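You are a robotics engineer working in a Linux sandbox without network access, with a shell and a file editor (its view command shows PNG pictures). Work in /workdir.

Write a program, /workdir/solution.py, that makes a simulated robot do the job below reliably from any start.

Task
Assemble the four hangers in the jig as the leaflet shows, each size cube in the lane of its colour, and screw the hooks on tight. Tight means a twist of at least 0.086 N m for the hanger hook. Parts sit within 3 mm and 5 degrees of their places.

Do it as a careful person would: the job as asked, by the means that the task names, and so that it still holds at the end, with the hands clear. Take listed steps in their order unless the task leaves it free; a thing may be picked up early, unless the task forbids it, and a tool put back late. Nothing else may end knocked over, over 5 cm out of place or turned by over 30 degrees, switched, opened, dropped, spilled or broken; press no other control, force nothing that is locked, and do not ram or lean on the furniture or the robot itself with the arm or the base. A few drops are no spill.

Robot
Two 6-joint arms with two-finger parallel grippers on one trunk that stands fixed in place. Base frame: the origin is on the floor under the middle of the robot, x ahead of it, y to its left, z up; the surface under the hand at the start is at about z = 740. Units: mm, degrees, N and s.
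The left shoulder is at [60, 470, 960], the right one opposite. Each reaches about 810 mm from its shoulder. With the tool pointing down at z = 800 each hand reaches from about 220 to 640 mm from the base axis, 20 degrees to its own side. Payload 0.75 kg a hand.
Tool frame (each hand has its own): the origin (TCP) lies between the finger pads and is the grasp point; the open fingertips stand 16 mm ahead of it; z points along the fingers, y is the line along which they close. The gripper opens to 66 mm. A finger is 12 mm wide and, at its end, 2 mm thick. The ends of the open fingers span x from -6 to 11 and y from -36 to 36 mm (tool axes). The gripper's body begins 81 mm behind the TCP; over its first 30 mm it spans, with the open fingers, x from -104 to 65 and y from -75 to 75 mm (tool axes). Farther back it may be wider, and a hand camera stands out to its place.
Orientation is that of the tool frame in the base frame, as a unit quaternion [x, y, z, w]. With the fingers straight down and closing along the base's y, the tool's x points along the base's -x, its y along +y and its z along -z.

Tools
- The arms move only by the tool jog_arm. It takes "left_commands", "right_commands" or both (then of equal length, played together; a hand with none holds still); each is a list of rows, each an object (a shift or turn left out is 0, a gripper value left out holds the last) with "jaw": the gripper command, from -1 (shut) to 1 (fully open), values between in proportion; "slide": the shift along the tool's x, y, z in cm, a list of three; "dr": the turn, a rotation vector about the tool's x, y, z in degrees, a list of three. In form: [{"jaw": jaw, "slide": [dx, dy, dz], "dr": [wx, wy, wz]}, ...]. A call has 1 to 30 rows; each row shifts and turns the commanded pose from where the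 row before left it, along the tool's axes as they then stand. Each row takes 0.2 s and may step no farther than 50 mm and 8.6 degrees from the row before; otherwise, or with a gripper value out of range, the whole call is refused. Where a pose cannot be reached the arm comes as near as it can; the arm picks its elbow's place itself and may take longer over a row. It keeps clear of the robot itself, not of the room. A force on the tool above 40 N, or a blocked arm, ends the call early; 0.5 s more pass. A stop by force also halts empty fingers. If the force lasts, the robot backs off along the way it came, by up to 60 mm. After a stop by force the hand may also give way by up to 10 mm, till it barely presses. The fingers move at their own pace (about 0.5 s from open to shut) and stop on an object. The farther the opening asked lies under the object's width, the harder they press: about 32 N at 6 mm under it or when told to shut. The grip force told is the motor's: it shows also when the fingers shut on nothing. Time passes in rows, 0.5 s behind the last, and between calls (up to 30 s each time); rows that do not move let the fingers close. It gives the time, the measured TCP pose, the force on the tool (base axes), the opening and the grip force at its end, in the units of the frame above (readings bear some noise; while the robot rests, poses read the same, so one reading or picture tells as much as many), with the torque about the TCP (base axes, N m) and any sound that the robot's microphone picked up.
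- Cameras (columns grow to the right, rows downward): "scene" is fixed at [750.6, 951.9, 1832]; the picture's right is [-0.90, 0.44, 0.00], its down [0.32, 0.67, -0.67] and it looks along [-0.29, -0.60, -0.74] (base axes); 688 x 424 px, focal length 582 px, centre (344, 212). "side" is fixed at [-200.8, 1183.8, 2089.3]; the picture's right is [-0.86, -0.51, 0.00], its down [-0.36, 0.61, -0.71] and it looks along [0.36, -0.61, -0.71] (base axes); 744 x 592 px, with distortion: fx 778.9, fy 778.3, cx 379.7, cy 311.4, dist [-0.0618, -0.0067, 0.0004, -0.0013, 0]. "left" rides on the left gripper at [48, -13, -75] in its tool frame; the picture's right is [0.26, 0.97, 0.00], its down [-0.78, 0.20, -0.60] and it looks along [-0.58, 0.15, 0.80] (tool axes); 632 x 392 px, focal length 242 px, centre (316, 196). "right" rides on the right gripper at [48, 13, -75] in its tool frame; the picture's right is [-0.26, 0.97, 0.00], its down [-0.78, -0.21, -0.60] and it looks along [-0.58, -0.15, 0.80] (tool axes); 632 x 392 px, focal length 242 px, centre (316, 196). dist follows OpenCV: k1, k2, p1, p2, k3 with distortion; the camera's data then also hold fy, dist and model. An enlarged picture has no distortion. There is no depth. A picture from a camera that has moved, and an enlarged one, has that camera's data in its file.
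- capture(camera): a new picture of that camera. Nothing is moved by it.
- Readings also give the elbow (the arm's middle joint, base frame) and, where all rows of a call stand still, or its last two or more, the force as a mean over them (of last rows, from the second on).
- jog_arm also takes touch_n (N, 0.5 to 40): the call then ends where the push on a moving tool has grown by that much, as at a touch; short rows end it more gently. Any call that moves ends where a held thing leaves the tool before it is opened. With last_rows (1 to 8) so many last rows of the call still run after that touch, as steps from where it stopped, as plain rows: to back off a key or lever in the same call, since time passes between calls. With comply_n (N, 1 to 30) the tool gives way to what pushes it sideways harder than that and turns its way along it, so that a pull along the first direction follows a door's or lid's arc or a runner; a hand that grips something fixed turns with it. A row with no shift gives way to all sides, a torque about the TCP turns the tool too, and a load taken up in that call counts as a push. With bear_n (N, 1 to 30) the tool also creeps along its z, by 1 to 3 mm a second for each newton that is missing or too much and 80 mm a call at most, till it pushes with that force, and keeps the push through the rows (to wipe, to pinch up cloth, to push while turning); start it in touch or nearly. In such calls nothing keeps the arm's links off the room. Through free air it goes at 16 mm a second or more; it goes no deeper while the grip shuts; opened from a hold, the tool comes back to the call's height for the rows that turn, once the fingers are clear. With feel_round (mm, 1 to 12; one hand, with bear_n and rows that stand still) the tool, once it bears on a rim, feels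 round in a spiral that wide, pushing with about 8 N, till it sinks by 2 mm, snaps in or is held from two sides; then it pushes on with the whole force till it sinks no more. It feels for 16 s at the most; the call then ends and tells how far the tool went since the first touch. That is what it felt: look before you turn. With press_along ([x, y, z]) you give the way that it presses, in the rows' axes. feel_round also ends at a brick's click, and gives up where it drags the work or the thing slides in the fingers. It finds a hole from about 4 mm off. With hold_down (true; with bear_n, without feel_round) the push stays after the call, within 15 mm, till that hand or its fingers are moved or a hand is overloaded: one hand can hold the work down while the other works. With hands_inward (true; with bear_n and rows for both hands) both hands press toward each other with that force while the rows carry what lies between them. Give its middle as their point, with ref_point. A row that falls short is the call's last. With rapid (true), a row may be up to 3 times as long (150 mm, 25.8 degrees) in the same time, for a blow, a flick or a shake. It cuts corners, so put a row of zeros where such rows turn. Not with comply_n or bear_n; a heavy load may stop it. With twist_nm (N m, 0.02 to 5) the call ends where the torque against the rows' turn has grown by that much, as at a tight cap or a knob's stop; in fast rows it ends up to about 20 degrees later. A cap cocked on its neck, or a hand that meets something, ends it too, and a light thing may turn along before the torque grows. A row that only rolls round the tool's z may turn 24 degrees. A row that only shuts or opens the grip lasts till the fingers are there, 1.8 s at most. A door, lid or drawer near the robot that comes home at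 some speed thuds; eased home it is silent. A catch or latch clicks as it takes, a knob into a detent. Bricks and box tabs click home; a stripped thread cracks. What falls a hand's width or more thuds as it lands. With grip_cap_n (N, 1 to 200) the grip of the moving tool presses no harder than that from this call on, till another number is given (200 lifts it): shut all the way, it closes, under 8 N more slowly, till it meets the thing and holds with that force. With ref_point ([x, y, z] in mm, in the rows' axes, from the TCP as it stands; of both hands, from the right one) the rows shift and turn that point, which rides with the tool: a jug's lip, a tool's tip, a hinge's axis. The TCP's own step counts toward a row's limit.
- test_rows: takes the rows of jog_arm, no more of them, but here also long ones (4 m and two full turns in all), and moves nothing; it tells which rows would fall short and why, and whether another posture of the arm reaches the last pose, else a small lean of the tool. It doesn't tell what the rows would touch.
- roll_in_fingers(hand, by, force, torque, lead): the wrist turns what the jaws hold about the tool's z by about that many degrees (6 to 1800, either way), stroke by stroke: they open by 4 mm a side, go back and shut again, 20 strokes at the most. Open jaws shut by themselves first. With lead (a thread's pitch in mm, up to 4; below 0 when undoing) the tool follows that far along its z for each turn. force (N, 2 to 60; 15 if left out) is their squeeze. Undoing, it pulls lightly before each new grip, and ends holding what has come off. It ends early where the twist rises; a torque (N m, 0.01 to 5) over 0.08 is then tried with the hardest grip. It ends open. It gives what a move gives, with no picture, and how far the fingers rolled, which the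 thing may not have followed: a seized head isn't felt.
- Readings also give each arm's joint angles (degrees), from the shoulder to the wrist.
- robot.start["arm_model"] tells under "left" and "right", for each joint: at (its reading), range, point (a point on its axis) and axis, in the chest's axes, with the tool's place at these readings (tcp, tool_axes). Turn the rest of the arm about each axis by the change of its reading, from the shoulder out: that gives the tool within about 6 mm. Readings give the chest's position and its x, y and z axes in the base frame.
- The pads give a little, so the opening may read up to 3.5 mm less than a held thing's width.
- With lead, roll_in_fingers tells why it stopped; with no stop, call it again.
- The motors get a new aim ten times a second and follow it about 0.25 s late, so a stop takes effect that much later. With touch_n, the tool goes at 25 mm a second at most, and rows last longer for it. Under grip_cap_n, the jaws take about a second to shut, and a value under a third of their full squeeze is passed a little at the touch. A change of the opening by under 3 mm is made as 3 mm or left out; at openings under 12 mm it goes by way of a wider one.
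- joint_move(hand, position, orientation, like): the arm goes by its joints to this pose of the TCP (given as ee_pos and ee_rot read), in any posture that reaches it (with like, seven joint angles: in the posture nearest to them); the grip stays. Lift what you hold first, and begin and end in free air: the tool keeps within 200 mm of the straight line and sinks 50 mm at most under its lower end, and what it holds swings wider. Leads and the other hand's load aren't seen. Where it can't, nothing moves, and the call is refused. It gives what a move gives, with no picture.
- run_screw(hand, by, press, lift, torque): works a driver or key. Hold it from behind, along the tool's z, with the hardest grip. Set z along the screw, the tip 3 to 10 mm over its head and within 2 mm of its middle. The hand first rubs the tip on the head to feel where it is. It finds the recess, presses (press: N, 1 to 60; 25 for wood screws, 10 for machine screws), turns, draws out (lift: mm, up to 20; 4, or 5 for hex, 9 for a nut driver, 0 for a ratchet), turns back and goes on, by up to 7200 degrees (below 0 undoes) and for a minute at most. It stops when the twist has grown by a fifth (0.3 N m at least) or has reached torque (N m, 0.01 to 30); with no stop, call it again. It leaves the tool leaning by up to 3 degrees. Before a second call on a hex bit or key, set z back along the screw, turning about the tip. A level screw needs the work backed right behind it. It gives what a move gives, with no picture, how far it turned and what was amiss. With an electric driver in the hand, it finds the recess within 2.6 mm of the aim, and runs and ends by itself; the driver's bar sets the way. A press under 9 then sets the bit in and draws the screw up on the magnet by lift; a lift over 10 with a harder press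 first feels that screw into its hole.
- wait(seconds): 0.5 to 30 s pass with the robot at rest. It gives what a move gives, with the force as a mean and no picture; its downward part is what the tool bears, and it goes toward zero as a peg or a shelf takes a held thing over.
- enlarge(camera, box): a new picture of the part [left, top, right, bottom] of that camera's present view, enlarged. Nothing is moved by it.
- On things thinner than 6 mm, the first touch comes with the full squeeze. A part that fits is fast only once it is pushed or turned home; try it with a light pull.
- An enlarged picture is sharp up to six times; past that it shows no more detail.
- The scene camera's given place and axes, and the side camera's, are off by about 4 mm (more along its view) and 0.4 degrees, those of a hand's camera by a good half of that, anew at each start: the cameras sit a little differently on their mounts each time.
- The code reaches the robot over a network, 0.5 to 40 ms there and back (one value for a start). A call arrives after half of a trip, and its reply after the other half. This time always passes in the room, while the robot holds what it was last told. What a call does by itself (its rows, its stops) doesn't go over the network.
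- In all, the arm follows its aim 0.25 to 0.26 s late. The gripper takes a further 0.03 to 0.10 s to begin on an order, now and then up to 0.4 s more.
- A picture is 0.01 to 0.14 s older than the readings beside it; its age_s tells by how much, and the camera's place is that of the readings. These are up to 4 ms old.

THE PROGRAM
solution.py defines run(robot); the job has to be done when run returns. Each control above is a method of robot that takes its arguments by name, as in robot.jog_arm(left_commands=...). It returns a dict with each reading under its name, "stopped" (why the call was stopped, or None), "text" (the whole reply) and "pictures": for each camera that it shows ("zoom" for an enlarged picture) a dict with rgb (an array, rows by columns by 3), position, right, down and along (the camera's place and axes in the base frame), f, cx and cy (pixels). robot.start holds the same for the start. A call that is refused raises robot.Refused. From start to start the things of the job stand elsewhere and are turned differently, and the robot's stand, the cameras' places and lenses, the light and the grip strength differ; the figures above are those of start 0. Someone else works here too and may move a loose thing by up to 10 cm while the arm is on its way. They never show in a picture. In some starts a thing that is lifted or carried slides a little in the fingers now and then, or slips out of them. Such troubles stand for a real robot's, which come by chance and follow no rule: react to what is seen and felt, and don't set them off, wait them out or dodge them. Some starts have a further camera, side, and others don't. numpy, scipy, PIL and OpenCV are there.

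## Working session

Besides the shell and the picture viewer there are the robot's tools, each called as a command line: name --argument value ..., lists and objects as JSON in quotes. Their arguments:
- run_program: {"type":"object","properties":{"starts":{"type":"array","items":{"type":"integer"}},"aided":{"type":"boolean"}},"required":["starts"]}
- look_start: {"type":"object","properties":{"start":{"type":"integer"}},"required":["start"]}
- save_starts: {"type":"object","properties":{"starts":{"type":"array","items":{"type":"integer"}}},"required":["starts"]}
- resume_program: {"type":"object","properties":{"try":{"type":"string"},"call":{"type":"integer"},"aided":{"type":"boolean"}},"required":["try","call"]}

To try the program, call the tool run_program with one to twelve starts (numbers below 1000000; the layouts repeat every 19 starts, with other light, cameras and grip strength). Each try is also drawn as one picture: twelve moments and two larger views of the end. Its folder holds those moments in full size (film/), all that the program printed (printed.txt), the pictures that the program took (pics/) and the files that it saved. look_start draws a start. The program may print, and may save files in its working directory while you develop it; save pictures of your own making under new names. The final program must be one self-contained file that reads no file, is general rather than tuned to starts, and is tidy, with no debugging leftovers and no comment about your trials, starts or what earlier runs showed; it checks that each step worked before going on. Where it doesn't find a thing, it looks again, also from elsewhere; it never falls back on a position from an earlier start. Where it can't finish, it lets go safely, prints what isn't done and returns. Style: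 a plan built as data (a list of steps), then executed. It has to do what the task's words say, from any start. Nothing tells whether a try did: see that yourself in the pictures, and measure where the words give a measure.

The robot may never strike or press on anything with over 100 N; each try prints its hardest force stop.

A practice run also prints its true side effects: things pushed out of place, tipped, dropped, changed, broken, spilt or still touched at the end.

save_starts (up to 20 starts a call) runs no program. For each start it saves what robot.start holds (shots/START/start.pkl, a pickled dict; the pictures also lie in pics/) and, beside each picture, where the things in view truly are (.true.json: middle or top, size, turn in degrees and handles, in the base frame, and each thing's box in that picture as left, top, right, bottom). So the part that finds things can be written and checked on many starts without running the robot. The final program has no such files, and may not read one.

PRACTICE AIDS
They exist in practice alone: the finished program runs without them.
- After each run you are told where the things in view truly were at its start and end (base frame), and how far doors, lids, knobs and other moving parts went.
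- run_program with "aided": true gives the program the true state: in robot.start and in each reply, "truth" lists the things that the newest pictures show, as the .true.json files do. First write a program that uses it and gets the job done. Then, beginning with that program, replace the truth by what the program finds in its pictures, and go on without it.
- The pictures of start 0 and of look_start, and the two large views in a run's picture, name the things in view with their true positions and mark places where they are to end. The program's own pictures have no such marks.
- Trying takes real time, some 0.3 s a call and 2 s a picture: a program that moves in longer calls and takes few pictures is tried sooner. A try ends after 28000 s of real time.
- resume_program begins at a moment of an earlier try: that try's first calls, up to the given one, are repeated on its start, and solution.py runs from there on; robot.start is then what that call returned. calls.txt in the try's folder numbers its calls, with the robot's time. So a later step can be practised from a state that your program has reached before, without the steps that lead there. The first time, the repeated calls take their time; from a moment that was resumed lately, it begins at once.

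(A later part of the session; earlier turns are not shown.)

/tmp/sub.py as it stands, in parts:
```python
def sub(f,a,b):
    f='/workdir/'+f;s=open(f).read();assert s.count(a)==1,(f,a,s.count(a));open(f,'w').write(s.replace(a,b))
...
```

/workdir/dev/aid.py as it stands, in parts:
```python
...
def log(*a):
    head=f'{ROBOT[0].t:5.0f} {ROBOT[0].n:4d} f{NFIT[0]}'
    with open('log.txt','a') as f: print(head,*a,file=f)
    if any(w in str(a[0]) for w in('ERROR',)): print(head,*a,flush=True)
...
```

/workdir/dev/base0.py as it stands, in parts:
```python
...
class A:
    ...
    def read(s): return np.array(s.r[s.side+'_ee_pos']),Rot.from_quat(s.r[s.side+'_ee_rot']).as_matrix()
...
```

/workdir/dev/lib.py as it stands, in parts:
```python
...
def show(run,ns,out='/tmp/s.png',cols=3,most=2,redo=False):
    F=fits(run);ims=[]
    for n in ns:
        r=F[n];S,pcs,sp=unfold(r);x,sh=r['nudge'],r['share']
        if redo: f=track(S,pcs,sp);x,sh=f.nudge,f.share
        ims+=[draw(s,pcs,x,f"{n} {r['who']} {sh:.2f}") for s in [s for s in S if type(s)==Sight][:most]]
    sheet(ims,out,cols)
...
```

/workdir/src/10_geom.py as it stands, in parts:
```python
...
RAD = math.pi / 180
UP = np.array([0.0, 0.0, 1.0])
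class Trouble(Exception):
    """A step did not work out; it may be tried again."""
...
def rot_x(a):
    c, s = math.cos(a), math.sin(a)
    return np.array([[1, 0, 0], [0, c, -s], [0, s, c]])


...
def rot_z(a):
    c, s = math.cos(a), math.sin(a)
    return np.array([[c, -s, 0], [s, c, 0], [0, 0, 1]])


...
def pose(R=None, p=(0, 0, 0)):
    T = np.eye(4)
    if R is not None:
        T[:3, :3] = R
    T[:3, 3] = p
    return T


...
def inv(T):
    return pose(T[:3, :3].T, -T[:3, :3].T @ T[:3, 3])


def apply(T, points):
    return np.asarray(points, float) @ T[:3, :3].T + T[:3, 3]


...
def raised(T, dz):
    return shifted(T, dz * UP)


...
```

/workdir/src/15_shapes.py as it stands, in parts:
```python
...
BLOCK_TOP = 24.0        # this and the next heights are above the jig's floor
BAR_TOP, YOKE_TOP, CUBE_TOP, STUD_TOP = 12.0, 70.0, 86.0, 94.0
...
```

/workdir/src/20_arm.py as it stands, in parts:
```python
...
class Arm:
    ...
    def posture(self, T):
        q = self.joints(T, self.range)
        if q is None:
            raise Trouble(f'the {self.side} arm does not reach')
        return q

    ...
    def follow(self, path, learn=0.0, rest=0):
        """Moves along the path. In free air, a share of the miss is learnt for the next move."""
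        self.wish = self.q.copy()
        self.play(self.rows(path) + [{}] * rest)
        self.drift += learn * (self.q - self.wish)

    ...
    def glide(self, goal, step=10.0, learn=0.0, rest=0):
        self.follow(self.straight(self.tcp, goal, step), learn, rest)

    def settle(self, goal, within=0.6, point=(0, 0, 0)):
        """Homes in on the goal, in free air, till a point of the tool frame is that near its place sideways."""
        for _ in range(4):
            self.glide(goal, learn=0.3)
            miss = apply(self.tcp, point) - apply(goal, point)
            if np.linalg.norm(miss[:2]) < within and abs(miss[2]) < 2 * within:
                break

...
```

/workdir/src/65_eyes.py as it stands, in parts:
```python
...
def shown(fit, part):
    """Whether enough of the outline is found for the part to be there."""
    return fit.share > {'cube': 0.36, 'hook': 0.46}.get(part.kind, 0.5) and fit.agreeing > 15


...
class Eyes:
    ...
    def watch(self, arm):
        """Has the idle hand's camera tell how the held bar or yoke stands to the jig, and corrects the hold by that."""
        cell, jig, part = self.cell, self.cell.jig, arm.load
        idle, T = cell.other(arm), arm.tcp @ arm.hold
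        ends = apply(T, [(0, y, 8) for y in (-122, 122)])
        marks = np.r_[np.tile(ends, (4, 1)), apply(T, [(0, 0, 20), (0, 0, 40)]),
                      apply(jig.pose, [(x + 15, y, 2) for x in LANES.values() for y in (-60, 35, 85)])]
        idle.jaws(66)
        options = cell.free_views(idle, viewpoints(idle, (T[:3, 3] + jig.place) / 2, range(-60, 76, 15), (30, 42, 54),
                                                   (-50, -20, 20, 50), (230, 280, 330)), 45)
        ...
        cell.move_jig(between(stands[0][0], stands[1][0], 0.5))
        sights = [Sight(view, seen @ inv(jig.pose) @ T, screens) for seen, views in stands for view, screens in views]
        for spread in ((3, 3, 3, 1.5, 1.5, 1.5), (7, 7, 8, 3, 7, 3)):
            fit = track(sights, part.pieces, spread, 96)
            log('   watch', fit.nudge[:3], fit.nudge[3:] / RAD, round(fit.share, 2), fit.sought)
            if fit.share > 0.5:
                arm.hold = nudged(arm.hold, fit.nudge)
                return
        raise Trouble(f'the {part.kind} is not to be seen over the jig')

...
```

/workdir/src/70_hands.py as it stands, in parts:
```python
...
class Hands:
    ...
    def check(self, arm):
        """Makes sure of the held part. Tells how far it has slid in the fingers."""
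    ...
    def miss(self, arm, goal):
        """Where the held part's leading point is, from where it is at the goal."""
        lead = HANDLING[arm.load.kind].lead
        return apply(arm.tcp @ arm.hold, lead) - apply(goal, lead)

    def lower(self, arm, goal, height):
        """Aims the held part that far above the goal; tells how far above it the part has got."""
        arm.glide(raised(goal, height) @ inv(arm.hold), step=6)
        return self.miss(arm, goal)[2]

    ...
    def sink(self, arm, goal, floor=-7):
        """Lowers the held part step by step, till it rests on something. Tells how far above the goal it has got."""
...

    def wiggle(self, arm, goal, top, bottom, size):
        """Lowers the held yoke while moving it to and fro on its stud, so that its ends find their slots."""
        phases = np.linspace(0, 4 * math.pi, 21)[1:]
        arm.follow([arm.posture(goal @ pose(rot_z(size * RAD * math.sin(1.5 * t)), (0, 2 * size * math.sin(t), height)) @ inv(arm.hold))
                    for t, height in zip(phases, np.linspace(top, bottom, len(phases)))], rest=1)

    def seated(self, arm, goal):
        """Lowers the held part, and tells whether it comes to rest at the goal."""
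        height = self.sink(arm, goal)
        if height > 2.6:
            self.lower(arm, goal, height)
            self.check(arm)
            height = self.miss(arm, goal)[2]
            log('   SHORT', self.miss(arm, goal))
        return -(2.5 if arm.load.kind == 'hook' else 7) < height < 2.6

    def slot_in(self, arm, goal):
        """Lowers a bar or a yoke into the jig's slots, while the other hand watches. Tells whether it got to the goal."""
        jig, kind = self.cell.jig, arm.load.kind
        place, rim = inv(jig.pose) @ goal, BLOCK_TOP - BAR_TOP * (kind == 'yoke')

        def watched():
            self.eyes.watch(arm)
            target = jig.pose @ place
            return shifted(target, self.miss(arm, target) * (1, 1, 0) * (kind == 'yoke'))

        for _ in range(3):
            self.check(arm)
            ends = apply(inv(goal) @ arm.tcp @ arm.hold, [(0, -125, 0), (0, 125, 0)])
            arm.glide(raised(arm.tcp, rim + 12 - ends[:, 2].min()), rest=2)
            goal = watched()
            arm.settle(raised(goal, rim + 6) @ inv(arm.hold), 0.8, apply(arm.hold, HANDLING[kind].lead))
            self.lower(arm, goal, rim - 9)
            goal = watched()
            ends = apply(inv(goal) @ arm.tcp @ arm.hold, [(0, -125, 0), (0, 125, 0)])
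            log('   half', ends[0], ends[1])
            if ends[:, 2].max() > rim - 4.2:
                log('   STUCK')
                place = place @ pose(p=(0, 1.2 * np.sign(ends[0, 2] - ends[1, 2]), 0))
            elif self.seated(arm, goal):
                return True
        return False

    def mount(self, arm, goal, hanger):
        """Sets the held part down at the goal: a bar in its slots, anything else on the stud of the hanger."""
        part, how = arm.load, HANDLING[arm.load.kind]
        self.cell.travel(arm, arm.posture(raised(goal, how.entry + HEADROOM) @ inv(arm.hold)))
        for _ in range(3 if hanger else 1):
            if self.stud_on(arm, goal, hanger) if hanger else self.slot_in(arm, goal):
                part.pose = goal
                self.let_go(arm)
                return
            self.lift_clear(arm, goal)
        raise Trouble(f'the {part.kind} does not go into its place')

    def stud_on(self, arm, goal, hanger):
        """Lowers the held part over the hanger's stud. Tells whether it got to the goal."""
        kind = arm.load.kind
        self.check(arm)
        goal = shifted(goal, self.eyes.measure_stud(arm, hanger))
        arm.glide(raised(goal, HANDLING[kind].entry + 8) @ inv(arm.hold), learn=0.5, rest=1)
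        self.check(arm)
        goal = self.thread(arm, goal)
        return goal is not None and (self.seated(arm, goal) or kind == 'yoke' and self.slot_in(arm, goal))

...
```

```bash
cd /workdir; grep -A3 "yoke green" runs/048_start98/log.txt | cut -c1-170; grep -h "measure yoke" runs/04[2-8]*/log.txt runs/03[0-9]*/log.txt | sed -E 's/.*\] ([0-9.]+) ([0-9]+).*/\1/' | sort -n | head -20 | tr '\n' ' '; grep -h "measure yoke" runs/04[2-8]*/log.txt runs/03[0-9]*/log.txt | wc -l; sed -n 1,60p dev/lib.py | grep -n "def "; cat src/30_sight.py
```

```text
  230  171 f109 yoke green: right from [ 599.05 -328.83  752.41] to [500.81 -24.46 778.2 ] place tilt 25 25 cost 1.63 
  241  176 f110    measure yoke [ 0.41  4.01 -2.09] [-0.   -0.99 -0.58] 0.63 489 
  243  179 f111    measure yoke [-0.37 -0.49  1.27] [0.08 0.29 0.54] 0.49 436 
  246  181 f111    tour 50 0.61 [ 509.46 -324.83 1042.  ]
0.48 0.49 0.53 0.58 0.6 0.61 0.61 0.61 0.62 0.63 0.63 0.63 0.63 0.63 0.63 0.63 0.64 0.64 0.64 0.64 314
5:def loadpic(p):
7:def overlay(view,items,scale=1,gamma=1):
14:def sheet(ims,out,cols=3):
19:def view_of(s):
21:def shots(run): return pickle.load(open(f'/workdir/runs/{run}/shots.pkl','rb'))
22:def rectify(v,T,xs,ys,res=.5):
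25:def ticks(im,xs,ys,res,step=10):
32:def shape_fit(sets,make,p0,names=None,spread=(3,1,3,3,4,3),rounds=3,show=True):


# ---------------------------------------------------------------- pictures

class View:
    """A picture with the true pose of its camera, and the fingers that stand in it."""

    def __init__(self, picture, T, fingers=None):
        self.rgb = np.asarray(picture['rgb'], np.float32)
        self.f, self.centre = picture['f'], np.array([picture['cx'], picture['cy']]) - 0.5
        self.size = np.array(self.rgb.shape[1::-1])
        self.pose, self.fingers = T, fingers
        self.layers = {}

    @property
    def eye(self):
        return self.pose[:3, 3]

    def depth(self, points):
        return (points - self.eye) @ self.pose[:3, 2]

    def project(self, points):
        seen = (points - self.eye) @ self.pose[:3, :3]
        return seen[..., :2] / np.maximum(seen[..., 2:], 1) * self.f + self.centre

    def rays(self, pixels):
        flat = (np.asarray(pixels, float) - self.centre) / self.f
        return np.concatenate([flat, np.ones_like(flat[..., :1])], -1) @ self.pose[:3, :3].T

    def shows(self, pixels, border=0):
        return ((pixels > border) & (pixels < self.size - 1 - border)).all(-1)

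    def hit(self, pixels, z):
        """Where the pixels' rays meet the level plane at height z."""
        rays = self.rays(pixels)
        return self.eye + rays * ((z - self.eye[2]) / np.minimum(rays[..., 2:], -1e-3))

    def layer(self, name, make):
        if name not in self.layers:
            self.layers[name] = make()
        return self.layers[name]

    def blurred(self, sigma):
        return self.layer(sigma, lambda: cv2.GaussianBlur(self.rgb, (0, 0), sigma))

    def tint(self, paint):
        return self.layer(paint, lambda: tint(self.blurred(0.7), paint))


def look(arm, target=None, span=None):
    """A picture by the arm's camera; with a target, enlarged to show span (mm) round it."""
    picture, whole = None, arm.whole_view
    if target is not None:
        seen = apply(inv(arm.tcp @ arm.lens), target)
        size = np.array(whole['rgb'].shape[1::-1])
        half = size / 2 * np.clip(span * whole['f'] / max(seen[2], 1) / size[1], 1 / 6, 1)
        middle = np.clip(seen[:2] / max(seen[2], 1) * whole['f'] + [whole['cx'], whole['cy']], half, size - half)
        if half[0] < 0.45 * size[0]:
            frame = np.r_[middle - half, middle + half].tolist()
            picture = arm.robot.enlarge(camera=arm.side, box=frame)['pictures']['zoom']
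    picture = picture or arm.robot.capture(camera=arm.side)['pictures'][arm.side]
    return View(picture, arm.tcp @ arm.lens, arm.fingers(arm.tcp))


def tint(rgb, colour):
    """How strongly the pixels lean to a colour: about 0.4 or more for the colour itself, about 0 for all else."""
    r, g, b = np.moveaxis(rgb, -1, 0)
    lean = {'red': lambda: np.minimum(r - g, r - 2.5 * g + 1.5 * b),
            'yellow': lambda: np.minimum(r - b, g - b - 1.3 * (r - g)),
            'green': lambda: g - np.maximum(r, b),
            'blue': lambda: b - np.maximum(r, g)}[colour]()
    return np.maximum(lean, 0) / (rgb.max(-1) + 30)


def likeness(rgb, paint):
    """From 0 to 1: how much the pixels look like pale wood, or like one of the colours."""
    if paint in COLOURS:
        return ramp(tint(rgb, paint), 0.08, 0.28)
    r, g, b = np.moveaxis(rgb, -1, 0)
    hue = ramp((g - b) / (r + 25), 0.05, 0.14) * ramp((g - b) / (np.maximum(r - b, 0) + 6), 0.33, 0.48) * ramp(r - g, -12, -2)
    return np.maximum(hue, 0.7 * ramp(np.minimum(r, g), 235, 250))


def shades(rgb):
    """Brightness and colour, on scales on which a clear edge is a step of about one."""
    r, g, b = np.moveaxis(np.log(rgb + 14), -1, 0)
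    return np.stack([(r + g + b) * 0.8, (r - g) * 5, (g - b) * 5], -1)


def sample(image, pixels):
    flat = pixels.reshape(len(pixels), -1, 2).astype(np.float32)
    return cv2.remap(image, flat[..., 0], flat[..., 1], cv2.INTER_LINEAR).reshape(pixels.shape[:-1] + image.shape[2:])


# ---------------------------------------------------------------- fitting shapes to pictures

STEPS = 6       # kept as candidates for each point of an outline


def outline(view, pieces, T, spacing=4.0):
    """Points on the outline of the pieces (in their frame), its outward normals in the picture, and their paints."""
    eye = apply(inv(T), view.eye)
    rims = []
    for piece in pieces:
        world, first = apply(T, piece.corners), piece.corners[:3]
        if view.depth(world).min() < 15 or (
                piece.paint == 'hole' and unit(np.cross(*np.diff(first, axis=0))) @ unit(eye - first[0]) < 0.2):
            continue
        pixels = view.project(world)
        order = cv2.convexHull(pixels.astype(np.float32), returnPoints=False)[:, 0]
        a, b = piece.corners[order], piece.corners[np.roll(order, -1)]
        along = pixels[np.roll(order, -1)] - pixels[order]
        lengths = np.linalg.norm(along, axis=1)
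        ends = np.cumsum(lengths)
        marks = np.arange(spacing / 2, ends[-1], spacing)
        k = np.searchsorted(ends, marks)
        outward = unit(np.cross(b - eye, a - eye))
        points = b[k] + ((ends[k] - marks) / lengths[k])[:, None] * (a[k] - b[k]) + piece.radius * outward[k]
        shown = view.shows(view.project(apply(T, points)), 4)
        rims.append((piece, outward, points[shown], unit(along[k][shown, ::-1] * (1, -1)), outward[k][shown]))
    found = [(np.zeros((0, 3)), np.zeros((0, 2)), np.zeros(0, str))]
    for piece, _, points, normals, away in rims:
        probes = points - eye + away * np.linalg.norm(points - eye, axis=1, keepdims=True) * 1.5 / view.f
        free = np.ones(len(points), bool)
        for other, outward, *_ in rims:
            if other is not piece and other.paint == piece.paint and len(outward) > 2:
                free &= (probes @ outward.T).max(1, initial=-math.inf) > other.radius
        found.append((points[free], normals[free], np.full(free.sum(), piece.paint)))
    return [np.concatenate(column) for column in zip(*found)]


def steps_across(view, pixels, normals, paints, reach):
    """The best few steps in the picture along each normal, within reach (pixels): their offsets and strengths."""
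    stride = float(np.clip(round(np.median(reach) / 25), 1, 3))
    count = math.ceil(min(reach.max() / stride, 70)) + 8
    offsets = np.arange(-count, count + 1) * stride
    lines = pixels[:, None] + offsets[:, None] * normals[:, None]
    sideways = 1.5 * stride * normals[:, None, ::-1] * (1, -1)
    rgb = sum(sample(view.blurred(0.6 * stride), lines + k * sideways) for k in (-1, 0, 1)) / 3
    shade = shades(rgb)
    jump = np.linalg.norm(np.roll(shade, 1, 1) - np.roll(shade, -1, 1), axis=2)
    strength = jump ** 2 / (jump ** 2 + 0.2 ** 2)
    within, without = np.roll(rgb, 3, 1), np.roll(rgb, -3, 1)
    for paint in set(paints):
        rows = paints == paint
        if paint == 'wood' or paint in COLOURS:
            strength[rows] *= 0.1 + 0.9 * likeness(within[rows], paint) * (1 - 0.7 * likeness(without[rows], paint))
        elif paint == 'hole':
            strength[rows] *= 1.5 * ramp(shades(without[rows])[..., 0] - shades(within[rows])[..., 0], 0, 1)
        elif paint != 'cone':
            beyond = np.max([np.roll(jump[rows], -k, 1) for k in (4, 5, 6, 7)], axis=0)
            strength[rows] *= 1 - 0.75 * ramp(beyond / (jump[rows] + 0.1), 0.3, 1)
    light = (rgb / 255) ** 1.4 * 255        # the scale on which a blurred edge is steepest at its true place
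    jump = np.linalg.norm(np.roll(light, 1, 1) - np.roll(light, -1, 1), axis=2)
    before, after = np.roll(jump, 1, 1), np.roll(jump, -1, 1)
    strength *= (jump > before) & (jump >= after) & (abs(offsets) <= np.minimum(reach, offsets[-9])[:, None]) & view.shows(lines, 3)
    offsets = offsets + stride * np.clip(0.5 * (after - before) / (2 * jump - before - after + 1e-6), -0.5, 0.5)
    best = np.argsort(-strength, axis=1)[:, :STEPS]
    return np.take_along_axis(offsets, best, 1), np.take_along_axis(strength, best, 1)


@dataclass
class Sight:
    """A view, the pose at which a thing is expected in it, and what may stand in front of the thing."""
    view: View
    pose: np.ndarray
    screens: tuple = ()

    def evidence(self, pieces, x, doubt):
        """For each point of the outline: how it moves with a nudge, where it is found, how surely, and how sharply."""
        view, T = self.view, nudged(self.pose, x)
        points, normals, paints = outline(view, pieces, T)
        shown = ~Obstacles([view.fingers, *self.screens]).hide(view.eye, apply(T, points))
        points, normals, paints = points[shown], normals[shown], paints[shown]
        if not len(points):
            return np.zeros((0, 6)), np.zeros((0, STEPS)), np.zeros((0, STEPS)), np.zeros(0)
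        J = slopes(lambda y: (view.project(apply(nudged(self.pose, y), points)) * normals).sum(1), x)
        sharp = np.maximum(0.6, 0.11 * view.f / view.depth(apply(T, points)))
        reach = 2.5 * np.sqrt(((J @ doubt) * J).sum(1)) + 3 * sharp
        offsets, strengths = steps_across(view, view.project(apply(T, points)), normals, paints, reach)
        return J, offsets + (J @ x)[:, None], strengths, sharp


@dataclass
class Fit:
    nudge: np.ndarray       # of the expected pose
    weight: np.ndarray      # its inverse covariance, from the pictures alone
    agreeing: float         # points of the outline that were found
    sought: int
    score: float            # how likely the fit is, on a log scale, for each point sought

    @property
    def share(self):
        return self.agreeing / max(self.sought, 1)


def track(sights, pieces, spread, tries=48):
    """Fits the pieces to their outlines in the sights. The spread (mm, degrees; own axes) tells how far off they may be."""
    spread = np.array(spread) * [1, 1, 1, RAD, RAD, RAD]
    prior, doubt, x = np.diag(spread ** -2.0), np.diag(spread ** 2), np.zeros(6)
    draws = np.random.default_rng(0).normal(size=(tries, 6))
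    draws[0] = 0
    for shrink, count in ((0.09, tries), (0.1, tries // 3), (1, 1)):
        J, found, strengths, sharp = map(np.concatenate, zip(*[sight.evidence(pieces, x, doubt) for sight in sights]))
        if len(J) < 8:
            return Fit(np.zeros(6), np.zeros((6, 6)), 0, len(J), -math.inf)
        xs = x + draws[:count] @ np.linalg.cholesky(doubt).T
        wide = np.sqrt(((J @ doubt) * J).sum(1))
        products = (J[:, :, None] * J[:, None]).reshape(-1, 36)
        for share in np.r_[0.4 * 0.75 ** np.arange(9), 0, 0, 0]:
            scale = np.hypot(sharp, share * wide)
            near = strengths * np.exp(-0.5 * ((found - (xs @ J.T)[..., None]) / scale[:, None]) ** 2)
            total = near.sum(2) + 0.12
            trust = near / (total * 4 * scale ** 2)[..., None]
            weights = (trust.sum(2) @ products).reshape(-1, 6, 6)
            xs = np.linalg.solve(weights + prior, ((trust * found).sum(2) @ J)[..., None])[..., 0]
        scores = np.log(total).sum(1) - 2 * ((xs @ prior) * xs).sum(1)
        best = np.argmax(scores)
        x, doubt = xs[best], doubt * shrink
    return Fit(x, weights[best], float((1 - 0.12 / total[best]).sum()), len(J), scores[best] / len(J))


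def blobs(view, colour, z):
    """Middle and area, on the level plane at z, of each whole blob of a colour."""
    masks = [(view.tint(colour) > level).astype(np.uint8) for level in (0.18, 0.27, 0.36, 0.45)]
    found = []
    for contour in [c for mask in masks for c in cv2.findContours(mask, cv2.RETR_EXTERNAL, cv2.CHAIN_APPROX_NONE)[0]]:
        if len(contour) >= 8 and view.shows(contour[:, 0], 1).all():
            moments = cv2.moments(view.hit(cv2.convexHull(contour)[:, 0], z)[:, :2].astype(np.float32))
            if moments['m00'] > 1:
                found.append((np.array([moments['m10'] / moments['m00'], moments['m01'] / moments['m00'], z]),
                              moments['m00']))
    return found
```

```bash
cd /workdir; python3 - <<'E'
exec(open('/workdir/dev/lib.py').read())
show('048_start98',[110,111],cols=2)
E
```

```text
(no output)
```

View /tmp/s.png

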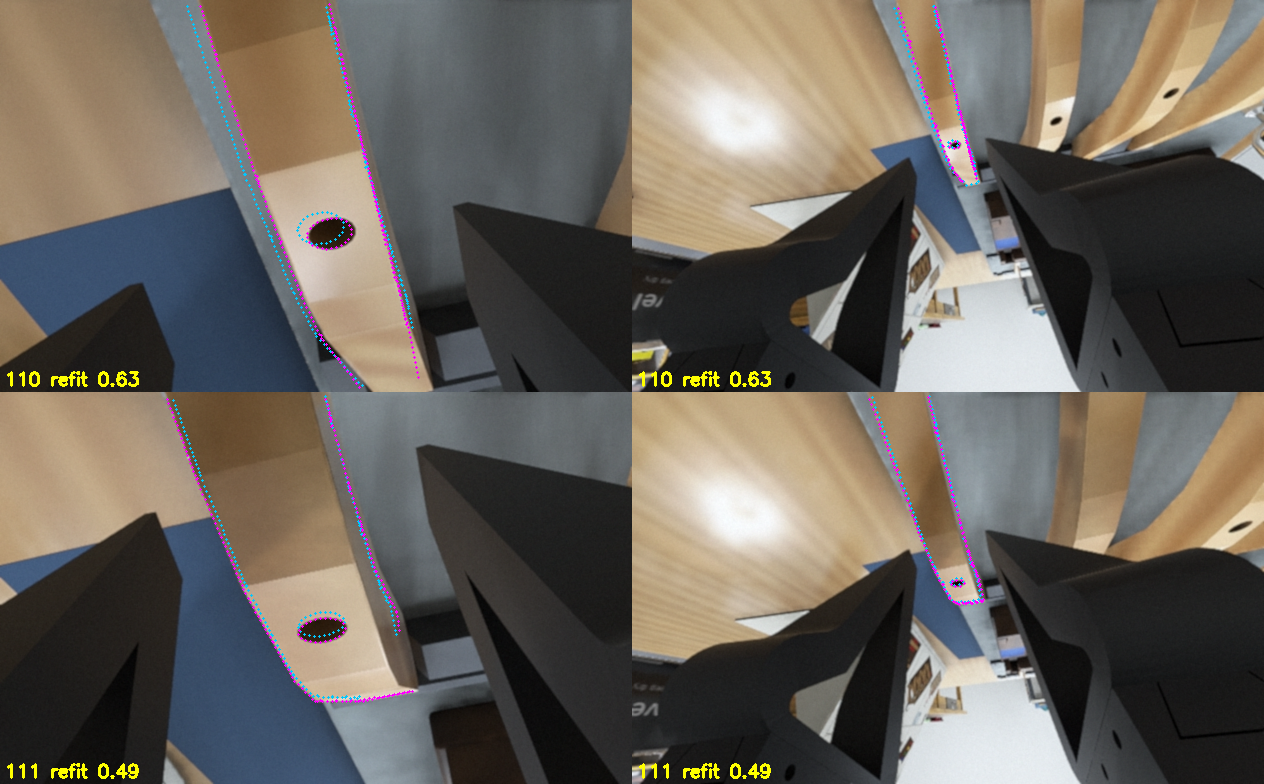

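```bash
cd /workdir; cat > /tmp/e1.py <<'E'
exec(open('/tmp/sub.py').read())
f='src/70_hands.py'
s=open(f).read()
a=s.index('    def wiggle(');b=s.index('    def seated(')
s=s[:a]+s[b:]
a=s.index('    def slot_in(');b=s.index('    def mount(')
s=s[:a]+'''    def wiggle_in(self, arm, goal):
        """Works a yoke down its stud, to and fro, so that its ends find their slots. Tells whether it got to the goal.

        An end that catches tilts the yoke, so later tries lean it either way."""
        rim, phases = BLOCK_TOP - BAR_TOP, np.linspace(0, 4 * math.pi, 21)[1:]
        self.sink(arm, goal, rim + 5)
        for pitch, size in ((0, 1), (1.5, 1.3), (-1.5, 1.3), (0, 2), (3, 1.5), (-3, 1.5)):
            leaning = goal @ pose(p=46 * UP) @ pose(rot_x(pitch * RAD)) @ pose(p=-46 * UP)
            if self.miss(arm, goal)[2] < rim:
                arm.glide(raised(leaning, rim + 5) @ inv(arm.hold), step=6)
            arm.follow([arm.posture(leaning @ pose(rot_z(size * RAD * math.sin(1.5 * t)), (0, 2 * size * math.sin(t), height)) @ inv(arm.hold))
                        for t, height in zip(phases, np.linspace(rim + 3, rim - 7, len(phases)))], rest=1)
            log('   wiggle', pitch, size, self.miss(arm, goal))
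            if self.seated(arm, goal):
                return True
        return False

    def slot_in(self, arm, goal):
        """Lowers a bar into the jig's slots, while the other hand watches. Tells whether it got to the goal."""
        jig = self.cell.jig
        place = inv(jig.pose) @ goal

        def end_heights():
            return apply(inv(jig.pose @ place) @ arm.tcp @ arm.hold, [(0, -125, 0), (0, 125, 0)])[:, 2]

        for _ in range(3):
            self.check(arm)
            arm.glide(raised(arm.tcp, BLOCK_TOP + 12 - end_heights().min()), rest=2)
            self.eyes.watch(arm)
            arm.settle(raised(jig.pose @ place, BLOCK_TOP + 6) @ inv(arm.hold), 0.8, arm.hold[:3, 3])
            self.lower(arm, jig.pose @ place, BLOCK_TOP - 9)
            self.eyes.watch(arm)
            near, far = end_heights()
            log('   half', near, far)
            if max(near, far) > BLOCK_TOP - 4.2:
                log('   STUCK')
                place = place @ pose(p=(0, 1.2 * np.sign(near - far), 0))
            elif self.seated(arm, jig.pose @ place):
                return True
        return False

'''+s[b:]
open(f,'w').write(s)
sub(f,"return goal is not None and (self.seated(arm, goal) or kind == 'yoke' and self.slot_in(arm, goal))","return goal is not None and (self.wiggle_in if kind == 'yoke' else self.seated)(arm, goal)")
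f='src/65_eyes.py'
sub(f,"{'cube': 0.36, 'hook': 0.46}.get(part.kind, 0.5)","{'bar': 0.48, 'yoke': 0.39, 'cube': 0.36, 'hook': 0.46}[part.kind]")
sub(f,"how the held bar or yoke stands","how the held bar stands")
sub(f,"raise Trouble(f'the {part.kind} is not to be seen over the jig')","raise Trouble('the bar is not to be seen over the jig')")
E
python3 /tmp/e1.py; cat /tmp/sub.py; grep -h "jig seen" runs/04[2-8]*/log.txt | sed -E 's/.*\] ([0-9.]+) ([0-9]+).*/\1 \2/' | awk '{if($1<=0.6||$1*$2<=40)print}' | sort -n | tr '\n' ';'; echo; grep -h "jig seen" runs/04[2-8]*/log.txt | wc -l; grep -h TROUBLE runs/042*/log.txt | sed 's/.*TROUBLE//' | cut -c1-90| sort | uniq -c | sort -rn
```

```text
def sub(f,a,b):
    f='/workdir/'+f;s=open(f).read();assert s.count(a)==1,(f,a,s.count(a));open(f,'w').write(s.replace(a,b))
def cut(f,a,b,new):
    f='/workdir/'+f;s=open(f).read();i=s.index(a);j=s.index(b,i) if b else len(s);open(f,'w').write(s[:i]+new+s[j:])
0.0 0;0.0 0;0.0 0;0.0 0;0.0 0;0.0 0;0.0 0;0.0 0;0.0 0;0.0 0;0.0 0;0.0 0;0.0 0;0.0 0;0.0 0;0.0 0;0.0 0;0.0 0;0.0 0;0.0 0;0.0 0;0.0 0;0.0 0;0.0 0;0.0 0;0.0 0;0.0 0;0.0 0;0.0 0;0.0 0;0.0 0;0.0 0;0.0 0;0.0 0;0.0 0;0.0 0;0.0 0;0.0 0;0.0 0;0.0 0;0.0 0;0.0 0;0.0 0;0.0 0;0.0 0;0.0 0;0.0 0;0.0 0;0.0 0;0.0 0;0.0 0;0.0 0;0.0 0;0.0 0;0.0 6;0.24 16;0.24 76;0.59 38;0.62 34;0.62 50;0.62 57;0.66 49;0.67 47;0.68 38;0.7 46;0.72 39;0.72 41;0.73 51;0.76 40;0.76 44;0.79 41;0.8 34;0.8 46;0.81 28;0.81 34;0.84 47;0.85 35;0.85 44;0.87 45;0.88 24;
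658
     44  the right arm does not reach
     35  no clear way for the right arm
     33  injected drop
     24  row 1 steps farther than a row can; nothing moved
     17  no grip takes the yoke to its place
     12  the right arm was stopped: stopped in row 2 (right hand): the force on the tool passed it
     12  no grip takes the bar to its place
     10  the yoke slipped out of the fingers
     10  the bar slipped out of the fingers
      9  the right arm was stopped: stopped in row 3 (right hand): the force on the tool passed it
      9  the cube lies another way round
      8  row 6 steps farther than a row can; nothing moved
      7  the cube slipped out of the fingers
      6  no grip takes the cube to its place
      5  the yoke has slid in the fingers
      5  the hook slipped out of the fingers
      5  row 7 steps farther than a row can; nothing moved
      4  the right arm was stopped: stopped in row 1 (right hand): the force on the tool passed it
      3  the jig is not to be seen
      3  the hook lies another way round
      3  the cube was not where it had been
      3  row 11 steps farther than a row can; nothing moved
      2  the jaws shut to 22 mm, not on the cube
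      2  the bar is not to be seen over the jig
      1  the yoke was not where it had been
      1  the yoke does not go into its place
      1  the stud is not to be seen
      1  the right arm was stopped: stopped in row 7 (right hand): the force on the tool passed it
      1  the left arm was stopped: stopped in row 12 (left hand): the force on the tool passed its
      1  the hook was not where it had been
      1  the bar has slid in the fingers
      1  row 9 steps farther than a row can; nothing moved
      1  row 12 steps farther than a row can; nothing moved
```

```bash
cd /workdir; ls runs/048_start0 | grep -v fit_; grep -h -B7 "the bar is not to be seen over" runs/042*/log.txt | cut -c1-140; grep -c "jig seen.* 0.0 0" runs/04*/log.txt | grep -v ":0"
```

```text
calls.txt
film
film.png
fits.pkl
log.txt
moves.txt
pics
printed.txt
scouts.pkl
solution.py
  257  139 f119    hold bar [ -8.01  -5.47 -21.88] [-2.53  3.95  1.66] 0.55 0.72 193 2.1 SLID
  260  141 f119    tour 13 0.79 [384.31 137.81 949.98]
  265  143 f121    jig seen [ 1.23 -0.59 -0.19] [ 0.02 -0.    0.06] 0.89 167
  265  145 f121    tour 13 0.75 [315.1  168.93 979.37]
  268  147 f123    jig seen [ 1.21 -0.53  0.06] [ 0.02 -0.02  0.08] 0.89 220
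  268  149 f124    watch [ 0.05 -0.37  3.77] [ 0.89 -0.05 -0.97] 0.18 499
  268  149 f125    watch [ 4.25  4.4  10.03] [ 5.05 -0.55 -0.21] 0.18 607
  268  149 f125 TROUBLE the bar is not to be seen over the jig
--
  287  171 f128    hold bar [ 25.59   4.04 -24.19] [  2.67 -15.27   0.06] 0.7 0.77 278 4.0 SLID
  292  173 f128    tour 26 0.82 [353.48  -7.42 953.18]
  295  175 f130    jig seen [0.06 0.42 0.18] [ 0.02  0.05 -0.01] 0.89 200
  295  177 f130    tour 26 0.79 [635.71 144.16 953.18]
  305  180 f132    jig seen [-0.42 -1.04 -0.64] [-0.05 -0.11  0.02] 0.83 115
  305  182 f133    watch [ 1.79 -3.02  1.59] [-3.01 -1.49  0.04] 0.24 747
  305  182 f134    watch [ 8.15  9.37 15.92] [-1.53 13.16  1.44] 0.29 1156
  305  182 f134 TROUBLE the bar is not to be seen over the jig
runs/042_start101/log.txt:54
```

```bash
cd /workdir; cat ev.sh; for s in 102 104 113 101; do echo == $s; grep -E "TROUBLE|DROPPED|FAILED|NOT FOUND|NOT THERE|examine|: (left|right) from|^\[" runs/042_start$s/log.txt | grep -v "^\[.*_t[0-9]" | cut -c1-165 | awk '{k=$0; sub(/^ *[0-9]+ +[0-9]+ f[0-9]+/,"",k); if(k!=p) print; p=k}' | grep -B3 -A3 -E "no clear|does not reach|force on" | head -34; done
```

```text
#!/bin/bash
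# ev.sh RUN : events round troubles
python3 - "$@" <<'P'
import sys,re
L=[re.sub(r' +',' ',l.rstrip()).replace('[ ','[').replace('np.float64','') for l in open(f'/workdir/runs/{sys.argv[1]}/log.txt')]
L=[l for l in L if re.search(r'TROUBLE|DROPPED|examine|FAILED|NOT |from \[|^\[[a-z_]+[a-su-z] call|faces|STUCK',l) and 'injected' not in l]
out=[];buf=[]
for l in L:
    if l.startswith('['):
        if any(re.search('TROUBLE|DROPPED|NOT ',x) for x in buf): out+=buf+[l]
        buf=[]
    else: buf.append(l)
out+=buf;last=None
for l in out:
    l=re.sub(r'(\d{2,})\.\d*',r'\1',l);l=re.sub(r'^ ?\d+ ','',l);k=re.sub(r'^\d+ f\d+ ','',l)
    if k!=last: print(l[:150])
    last=k
P
== 102
[yoke_green call 452 t 594 cpu 67]
  594  452 f251 yoke yellow: right from [ 443.64 -369.57  752.05] to [386.1  -72.12 778.2 ] place tilt 0 0 cost 1.5 
  738  576 f323 TROUBLE the stud is not to be seen
  746  582 f328 TROUBLE the right arm was stopped: stopped in row 7 (right hand): the force on the tool passed its limit at 50 N (the readings are from after the sto
  753  591 f333 TROUBLE the right arm was stopped: stopped in row 1 (right hand): the force on the tool passed its limit at 48 N (the readings are from after the sto
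  758  599 f338 TROUBLE the right arm was stopped: stopped in row 1 (right hand): the force on the tool passed its limit at 40 N (the readings are from after the sto
  765  609 f343 TROUBLE the right arm was stopped: stopped in row 3 (right hand): the force on the tool passed its limit at 41 N (the readings are from after the sto
  770  615 f348 TROUBLE the right arm was stopped: stopped in row 3 (right hand): the force on the tool passed its limit at 47 N (the readings are from after the sto
  774  622 f353 TROUBLE the right arm was stopped: stopped in row 1 (right hand): the force on the tool passed its limit at 48 N (the readings are from after the sto
  779  628 f358 TROUBLE the right arm was stopped: stopped in row 3 (right hand): the force on the tool passed its limit at 46 N (the readings are from after the sto
  784  635 f363 TROUBLE the right arm was stopped: stopped in row 1 (right hand): the force on the tool passed its limit at 40 N (the readings are from after the sto
  788  641 f368 TROUBLE the right arm was stopped: stopped in row 2 (right hand): the force on the tool passed its limit at 42 N (the readings are from after the sto
  792  647 f373 TROUBLE the right arm was stopped: stopped in row 2 (right hand): the force on the tool passed its limit at 44 N (the readings are from after the sto
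  796  654 f378 TROUBLE the right arm was stopped: stopped in row 2 (right hand): the force on the tool passed its limit at 43 N (the readings are from after the sto
  800  660 f383 TROUBLE the right arm was stopped: stopped in row 2 (right hand): the force on the tool passed its limit at 44 N (the readings are from after the sto
  805  667 f388 TROUBLE the right arm was stopped: stopped in row 3 (right hand): the force on the tool passed its limit at 49 N (the readings are from after the sto
  805  668 f388 FAILED yoke_yellow
  805  668 f388 TROUBLE no grip takes the yoke to its place
  813  674 f393 TROUBLE the right arm was stopped: stopped in row 2 (right hand): the force on the tool passed its limit at 43 N (the readings are from after the sto
  820  684 f398 TROUBLE the right arm was stopped: stopped in row 3 (right hand): the force on the tool passed its limit at 45 N (the readings are from after the sto
  824  690 f403 TROUBLE the right arm was stopped: stopped in row 2 (right hand): the force on the tool passed its limit at 42 N (the readings are from after the sto
  830  700 f408 TROUBLE the right arm was stopped: stopped in row 3 (right hand): the force on the tool passed its limit at 50 N (the readings are from after the sto
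  837  710 f413 TROUBLE the right arm was stopped: stopped in row 3 (right hand): the force on the tool passed its limit at 47 N (the readings are from after the sto
  842  716 f418 TROUBLE the right arm was stopped: stopped in row 2 (right hand): the force on the tool passed its limit at 47 N (the readings are from after the sto
  846  722 f423 TROUBLE the right arm was stopped: stopped in row 2 (right hand): the force on the tool passed its limit at 46 N (the readings are from after the sto
  850  728 f428 TROUBLE the right arm was stopped: stopped in row 2 (right hand): the force on the tool passed its limit at 52 N (the readings are from after the sto
  855  734 f433 TROUBLE the right arm was stopped: stopped in row 2 (right hand): the force on the tool passed its limit at 46 N (the readings are from after the sto
  862  744 f438 TROUBLE the right arm was stopped: stopped in row 3 (right hand): the force on the tool passed its limit at 45 N (the readings are from after the sto
  866  750 f443 TROUBLE the right arm was stopped: stopped in row 2 (right hand): the force on the tool passed its limit at 49 N (the readings are from after the sto
  870  756 f448 TROUBLE the right arm was stopped: stopped in row 2 (right hand): the force on the tool passed its limit at 46 N (the readings are from after the sto
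  877  766 f453 TROUBLE the right arm was stopped: stopped in row 3 (right hand): the force on the tool passed its limit at 47 N (the readings are from after the sto
  877  767 f453 FAILED yoke_red
  877  767 f453 cube blue: left from [244.34 159.21 748.02] to [235.86  11.67 748.  ] ground tilt 15 15 cost 3.14 
  901  778 f455 TROUBLE no clear way for the right arm
== 104
== 113
  532  338 f208 TROUBLE the yoke slipped out of the fingers
  540  344 f212 yoke blue: right from [ 488.43 -271.6   752.24] to [594.46  13.75 778.2 ] place tilt 45 45 cost 3.39 
  865  661 f408 TROUBLE the yoke does not go into its place
  871  666 f413 TROUBLE the right arm does not reach
  889  707 f463 FAILED yoke_blue
  889  707 f463 TROUBLE no grip takes the yoke to its place
  894  711 f468 TROUBLE the right arm does not reach
  916  760 f528 FAILED yoke_green
  916  760 f528 TROUBLE no grip takes the yoke to its place
  920  764 f533 TROUBLE the right arm does not reach
  941  813 f593 FAILED yoke_yellow
  943  816 f598 TROUBLE the right arm does not reach
== 101
```

```bash
cd /workdir; awk '$2>=452 && $2<=591' runs/042_start102/log.txt | cut -c7-150 | sed -E 's/ +/ /g' | awk 'NR<=16 || NR>=46'; echo; awk '$2>=344 && $2<=666' runs/042_start113/log.txt | grep -vE "tour|jig seen" | cut -c7-130 | sed -E 's/ +/ /g' | awk 'NR<=14 || NR>=85' | head -40
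```

```text
 452 f251 measure yoke [ 2.93 0.94 -2.82] [ 0.78 -1.71 0.02] 0.74 481 
 452 f251 yoke yellow: right from [ 443.64 -369.57 752.05] to [386.1 -72.12 778.2 ] place tilt 0 0 cost 1.5 
 456 f252 measure yoke [-0.2 -6.57 -0.15] [ 0.05 -0.15 -0.47] 0.78 441 
 459 f253 measure yoke [ 0.16 0.21 -0.48] [ 0.1 -0.02 0.08] 0.78 465 
 466 f257 hold yoke [-0.64 0.48 -0.56] [ 0.16 1.13 -0.12] 0.68 0.68 486 13.2 
 469 f261 hold yoke [-0.23 0.17 -0.38] [ 0.03 0.66 -0.04] 0.64 0.64 494 13.2 
 473 f261 pair 82 0.06 [35.83 48.7 ]
 473 f262 stud [-0.59 0.72 -1.96] [-0.55 -0.23 -0. ] 0.76 195 2
 476 f266 hold yoke [-0.49 -0.1 -0.2 ] [-0.09 0.86 -0.23] 0.65 0.65 494 13.2 
 480 f266 peck [0. 0.] [0.04 0.82] [-0.18 0.45 -6.1 ] [0.1 0.2 0.7]
 482 f266 down 23.5 [ 1.63 0.47 26.73] [-0.2 0.5 4.4]
 483 f266 down 17.7 [ 3.89 0.78 24.86] [2.7 0. 9.5]
 486 f270 hold yoke [ 0.55 -0.02 -0.21] [-0.21 -0.44 -0.2 ] 0.62 0.62 529 13.2 
 486 f270 SHORT [ 2.79 0.07 25.54]
 488 f274 hold yoke [ 0.52 -0.14 -0.1 ] [-0.23 -0.42 -0.22] 0.63 0.63 532 13.2 
 490 f274 tour 34 0.62 [463.46 188.44 977.94]
 553 f309 jig seen [ 0.16 -0.13 0.61] [ 0.02 -0.01 0.17] 0.88 53
 555 f310 watch [-2.11 0.57 1.78] [-0.25 0.64 -0.06] 0.69 562
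 561 f310 tour 47 0.57 [455.84 149.22 939.86]
 563 f312 jig seen [ 0.1 0.78 -0.22] [ 0.01 0.12 -0.16] 0.88 89
 565 f312 tour 47 0.4 [ 288.27 113.84 1020.52]
 567 f314 jig seen [ 0.36 0.34 -0.35] [-0.01 0.02 -0.1 ] 0.78 83
 569 f315 watch [-5.53 -2.82 -0.22] [-0.34 1.63 0. ] 0.49 380
 569 f316 watch [-0.23 -0.35 14.56] [ 0.16 2.85 -0.57] 0.64 554
 569 f316 half [ -1.55 -124.87 22.18] [ -1.8 125.13 23.17]
 569 f316 STUCK
 572 f321 hold yoke [-3.31 -1.68 47.06] [-0.92 -0.37 -0.45] 0.2 0.22 384 5.4 SLID
 576 f321 pair 11 -0.09 [43.86 56.6 ]
 576 f322 stud [ 0.37 1.94 -0.82] [-0.25 -0.25 -0. ] 0.38 120 2
 576 f323 stud [-4.71 3.8 -0.74] [-0.67 -0.02 -0. ] 0.32 129 2
 576 f323 TROUBLE the stud is not to be seen
 581 f328 hold yoke [-2.66 -2.73 48.85] [-0.58 0.65 0.18] 0.19 0.27 384 5.4 SLID
 582 f328 TROUBLE the right arm was stopped: stopped in row 7 (right hand): the force on the tool passed its limit at 50 N (the readings are fro
 586 f333 hold yoke [-3.04 -1.41 46.34] [ 1.38 -0.27 -0.68] 0.08 0.18 368 2.7 SLID
 591 f333 TROUBLE the right arm was stopped: stopped in row 1 (right hand): the force on the tool passed its limit at 48 N (the readings are fro

 344 f212 jig [491.43 33.99 766.2 ] -11.111341246081492
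 344 f212 yoke blue: right from [ 488.43 -271.6 752.24] to [594.46 13.75 778.2 ] place tilt 45 45 cost 3.39 
 349 f213 measure yoke [ 0.17 0.58 -2.04] [-0.05 0.01 -0.31] 0.8 353 
 352 f214 measure yoke [-0.04 0.84 -0.22] [-0.11 0.07 -0.07] 0.76 341 
 358 f218 hold yoke [-0.27 -0.2 0.41] [ 0.26 0.7 -0.13] 0.65 0.62 275 13.3 
 361 f222 hold yoke [-0.43 -0.11 0.29] [0.46 0.77 0.14] 0.73 0.72 274 13.3 
 365 f222 pair 43 0.13 [45.3 11.49]
 365 f223 stud [-0.64 0.33 -1.51] [-0.86 0.31 0. ] 0.76 304 2
 368 f227 hold yoke [-0.45 -0.18 0.32] [0.29 0.73 0.11] 0.73 0.73 274 13.2 
 372 f227 peck [0. 0.] [ 0.64 -0.47] [-0.54 0.61 -6.26] [0.1 0. 0.8]
 376 f227 down 9.8 [ 2.57 0.61 17.78] [-5.4 -2.5 5.6]
 379 f231 hold yoke [ 0.03 -1.61 -0.85] [-1.74 -0. 0.01] 0.71 0.72 245 13.2 
 379 f231 SHORT [ 0.97 -0.12 16.4 ]
 381 f235 hold yoke [ 0.02 -1.6 -0.85] [-1.79 -0.01 0.01] 0.72 0.71 248 13.2 
```

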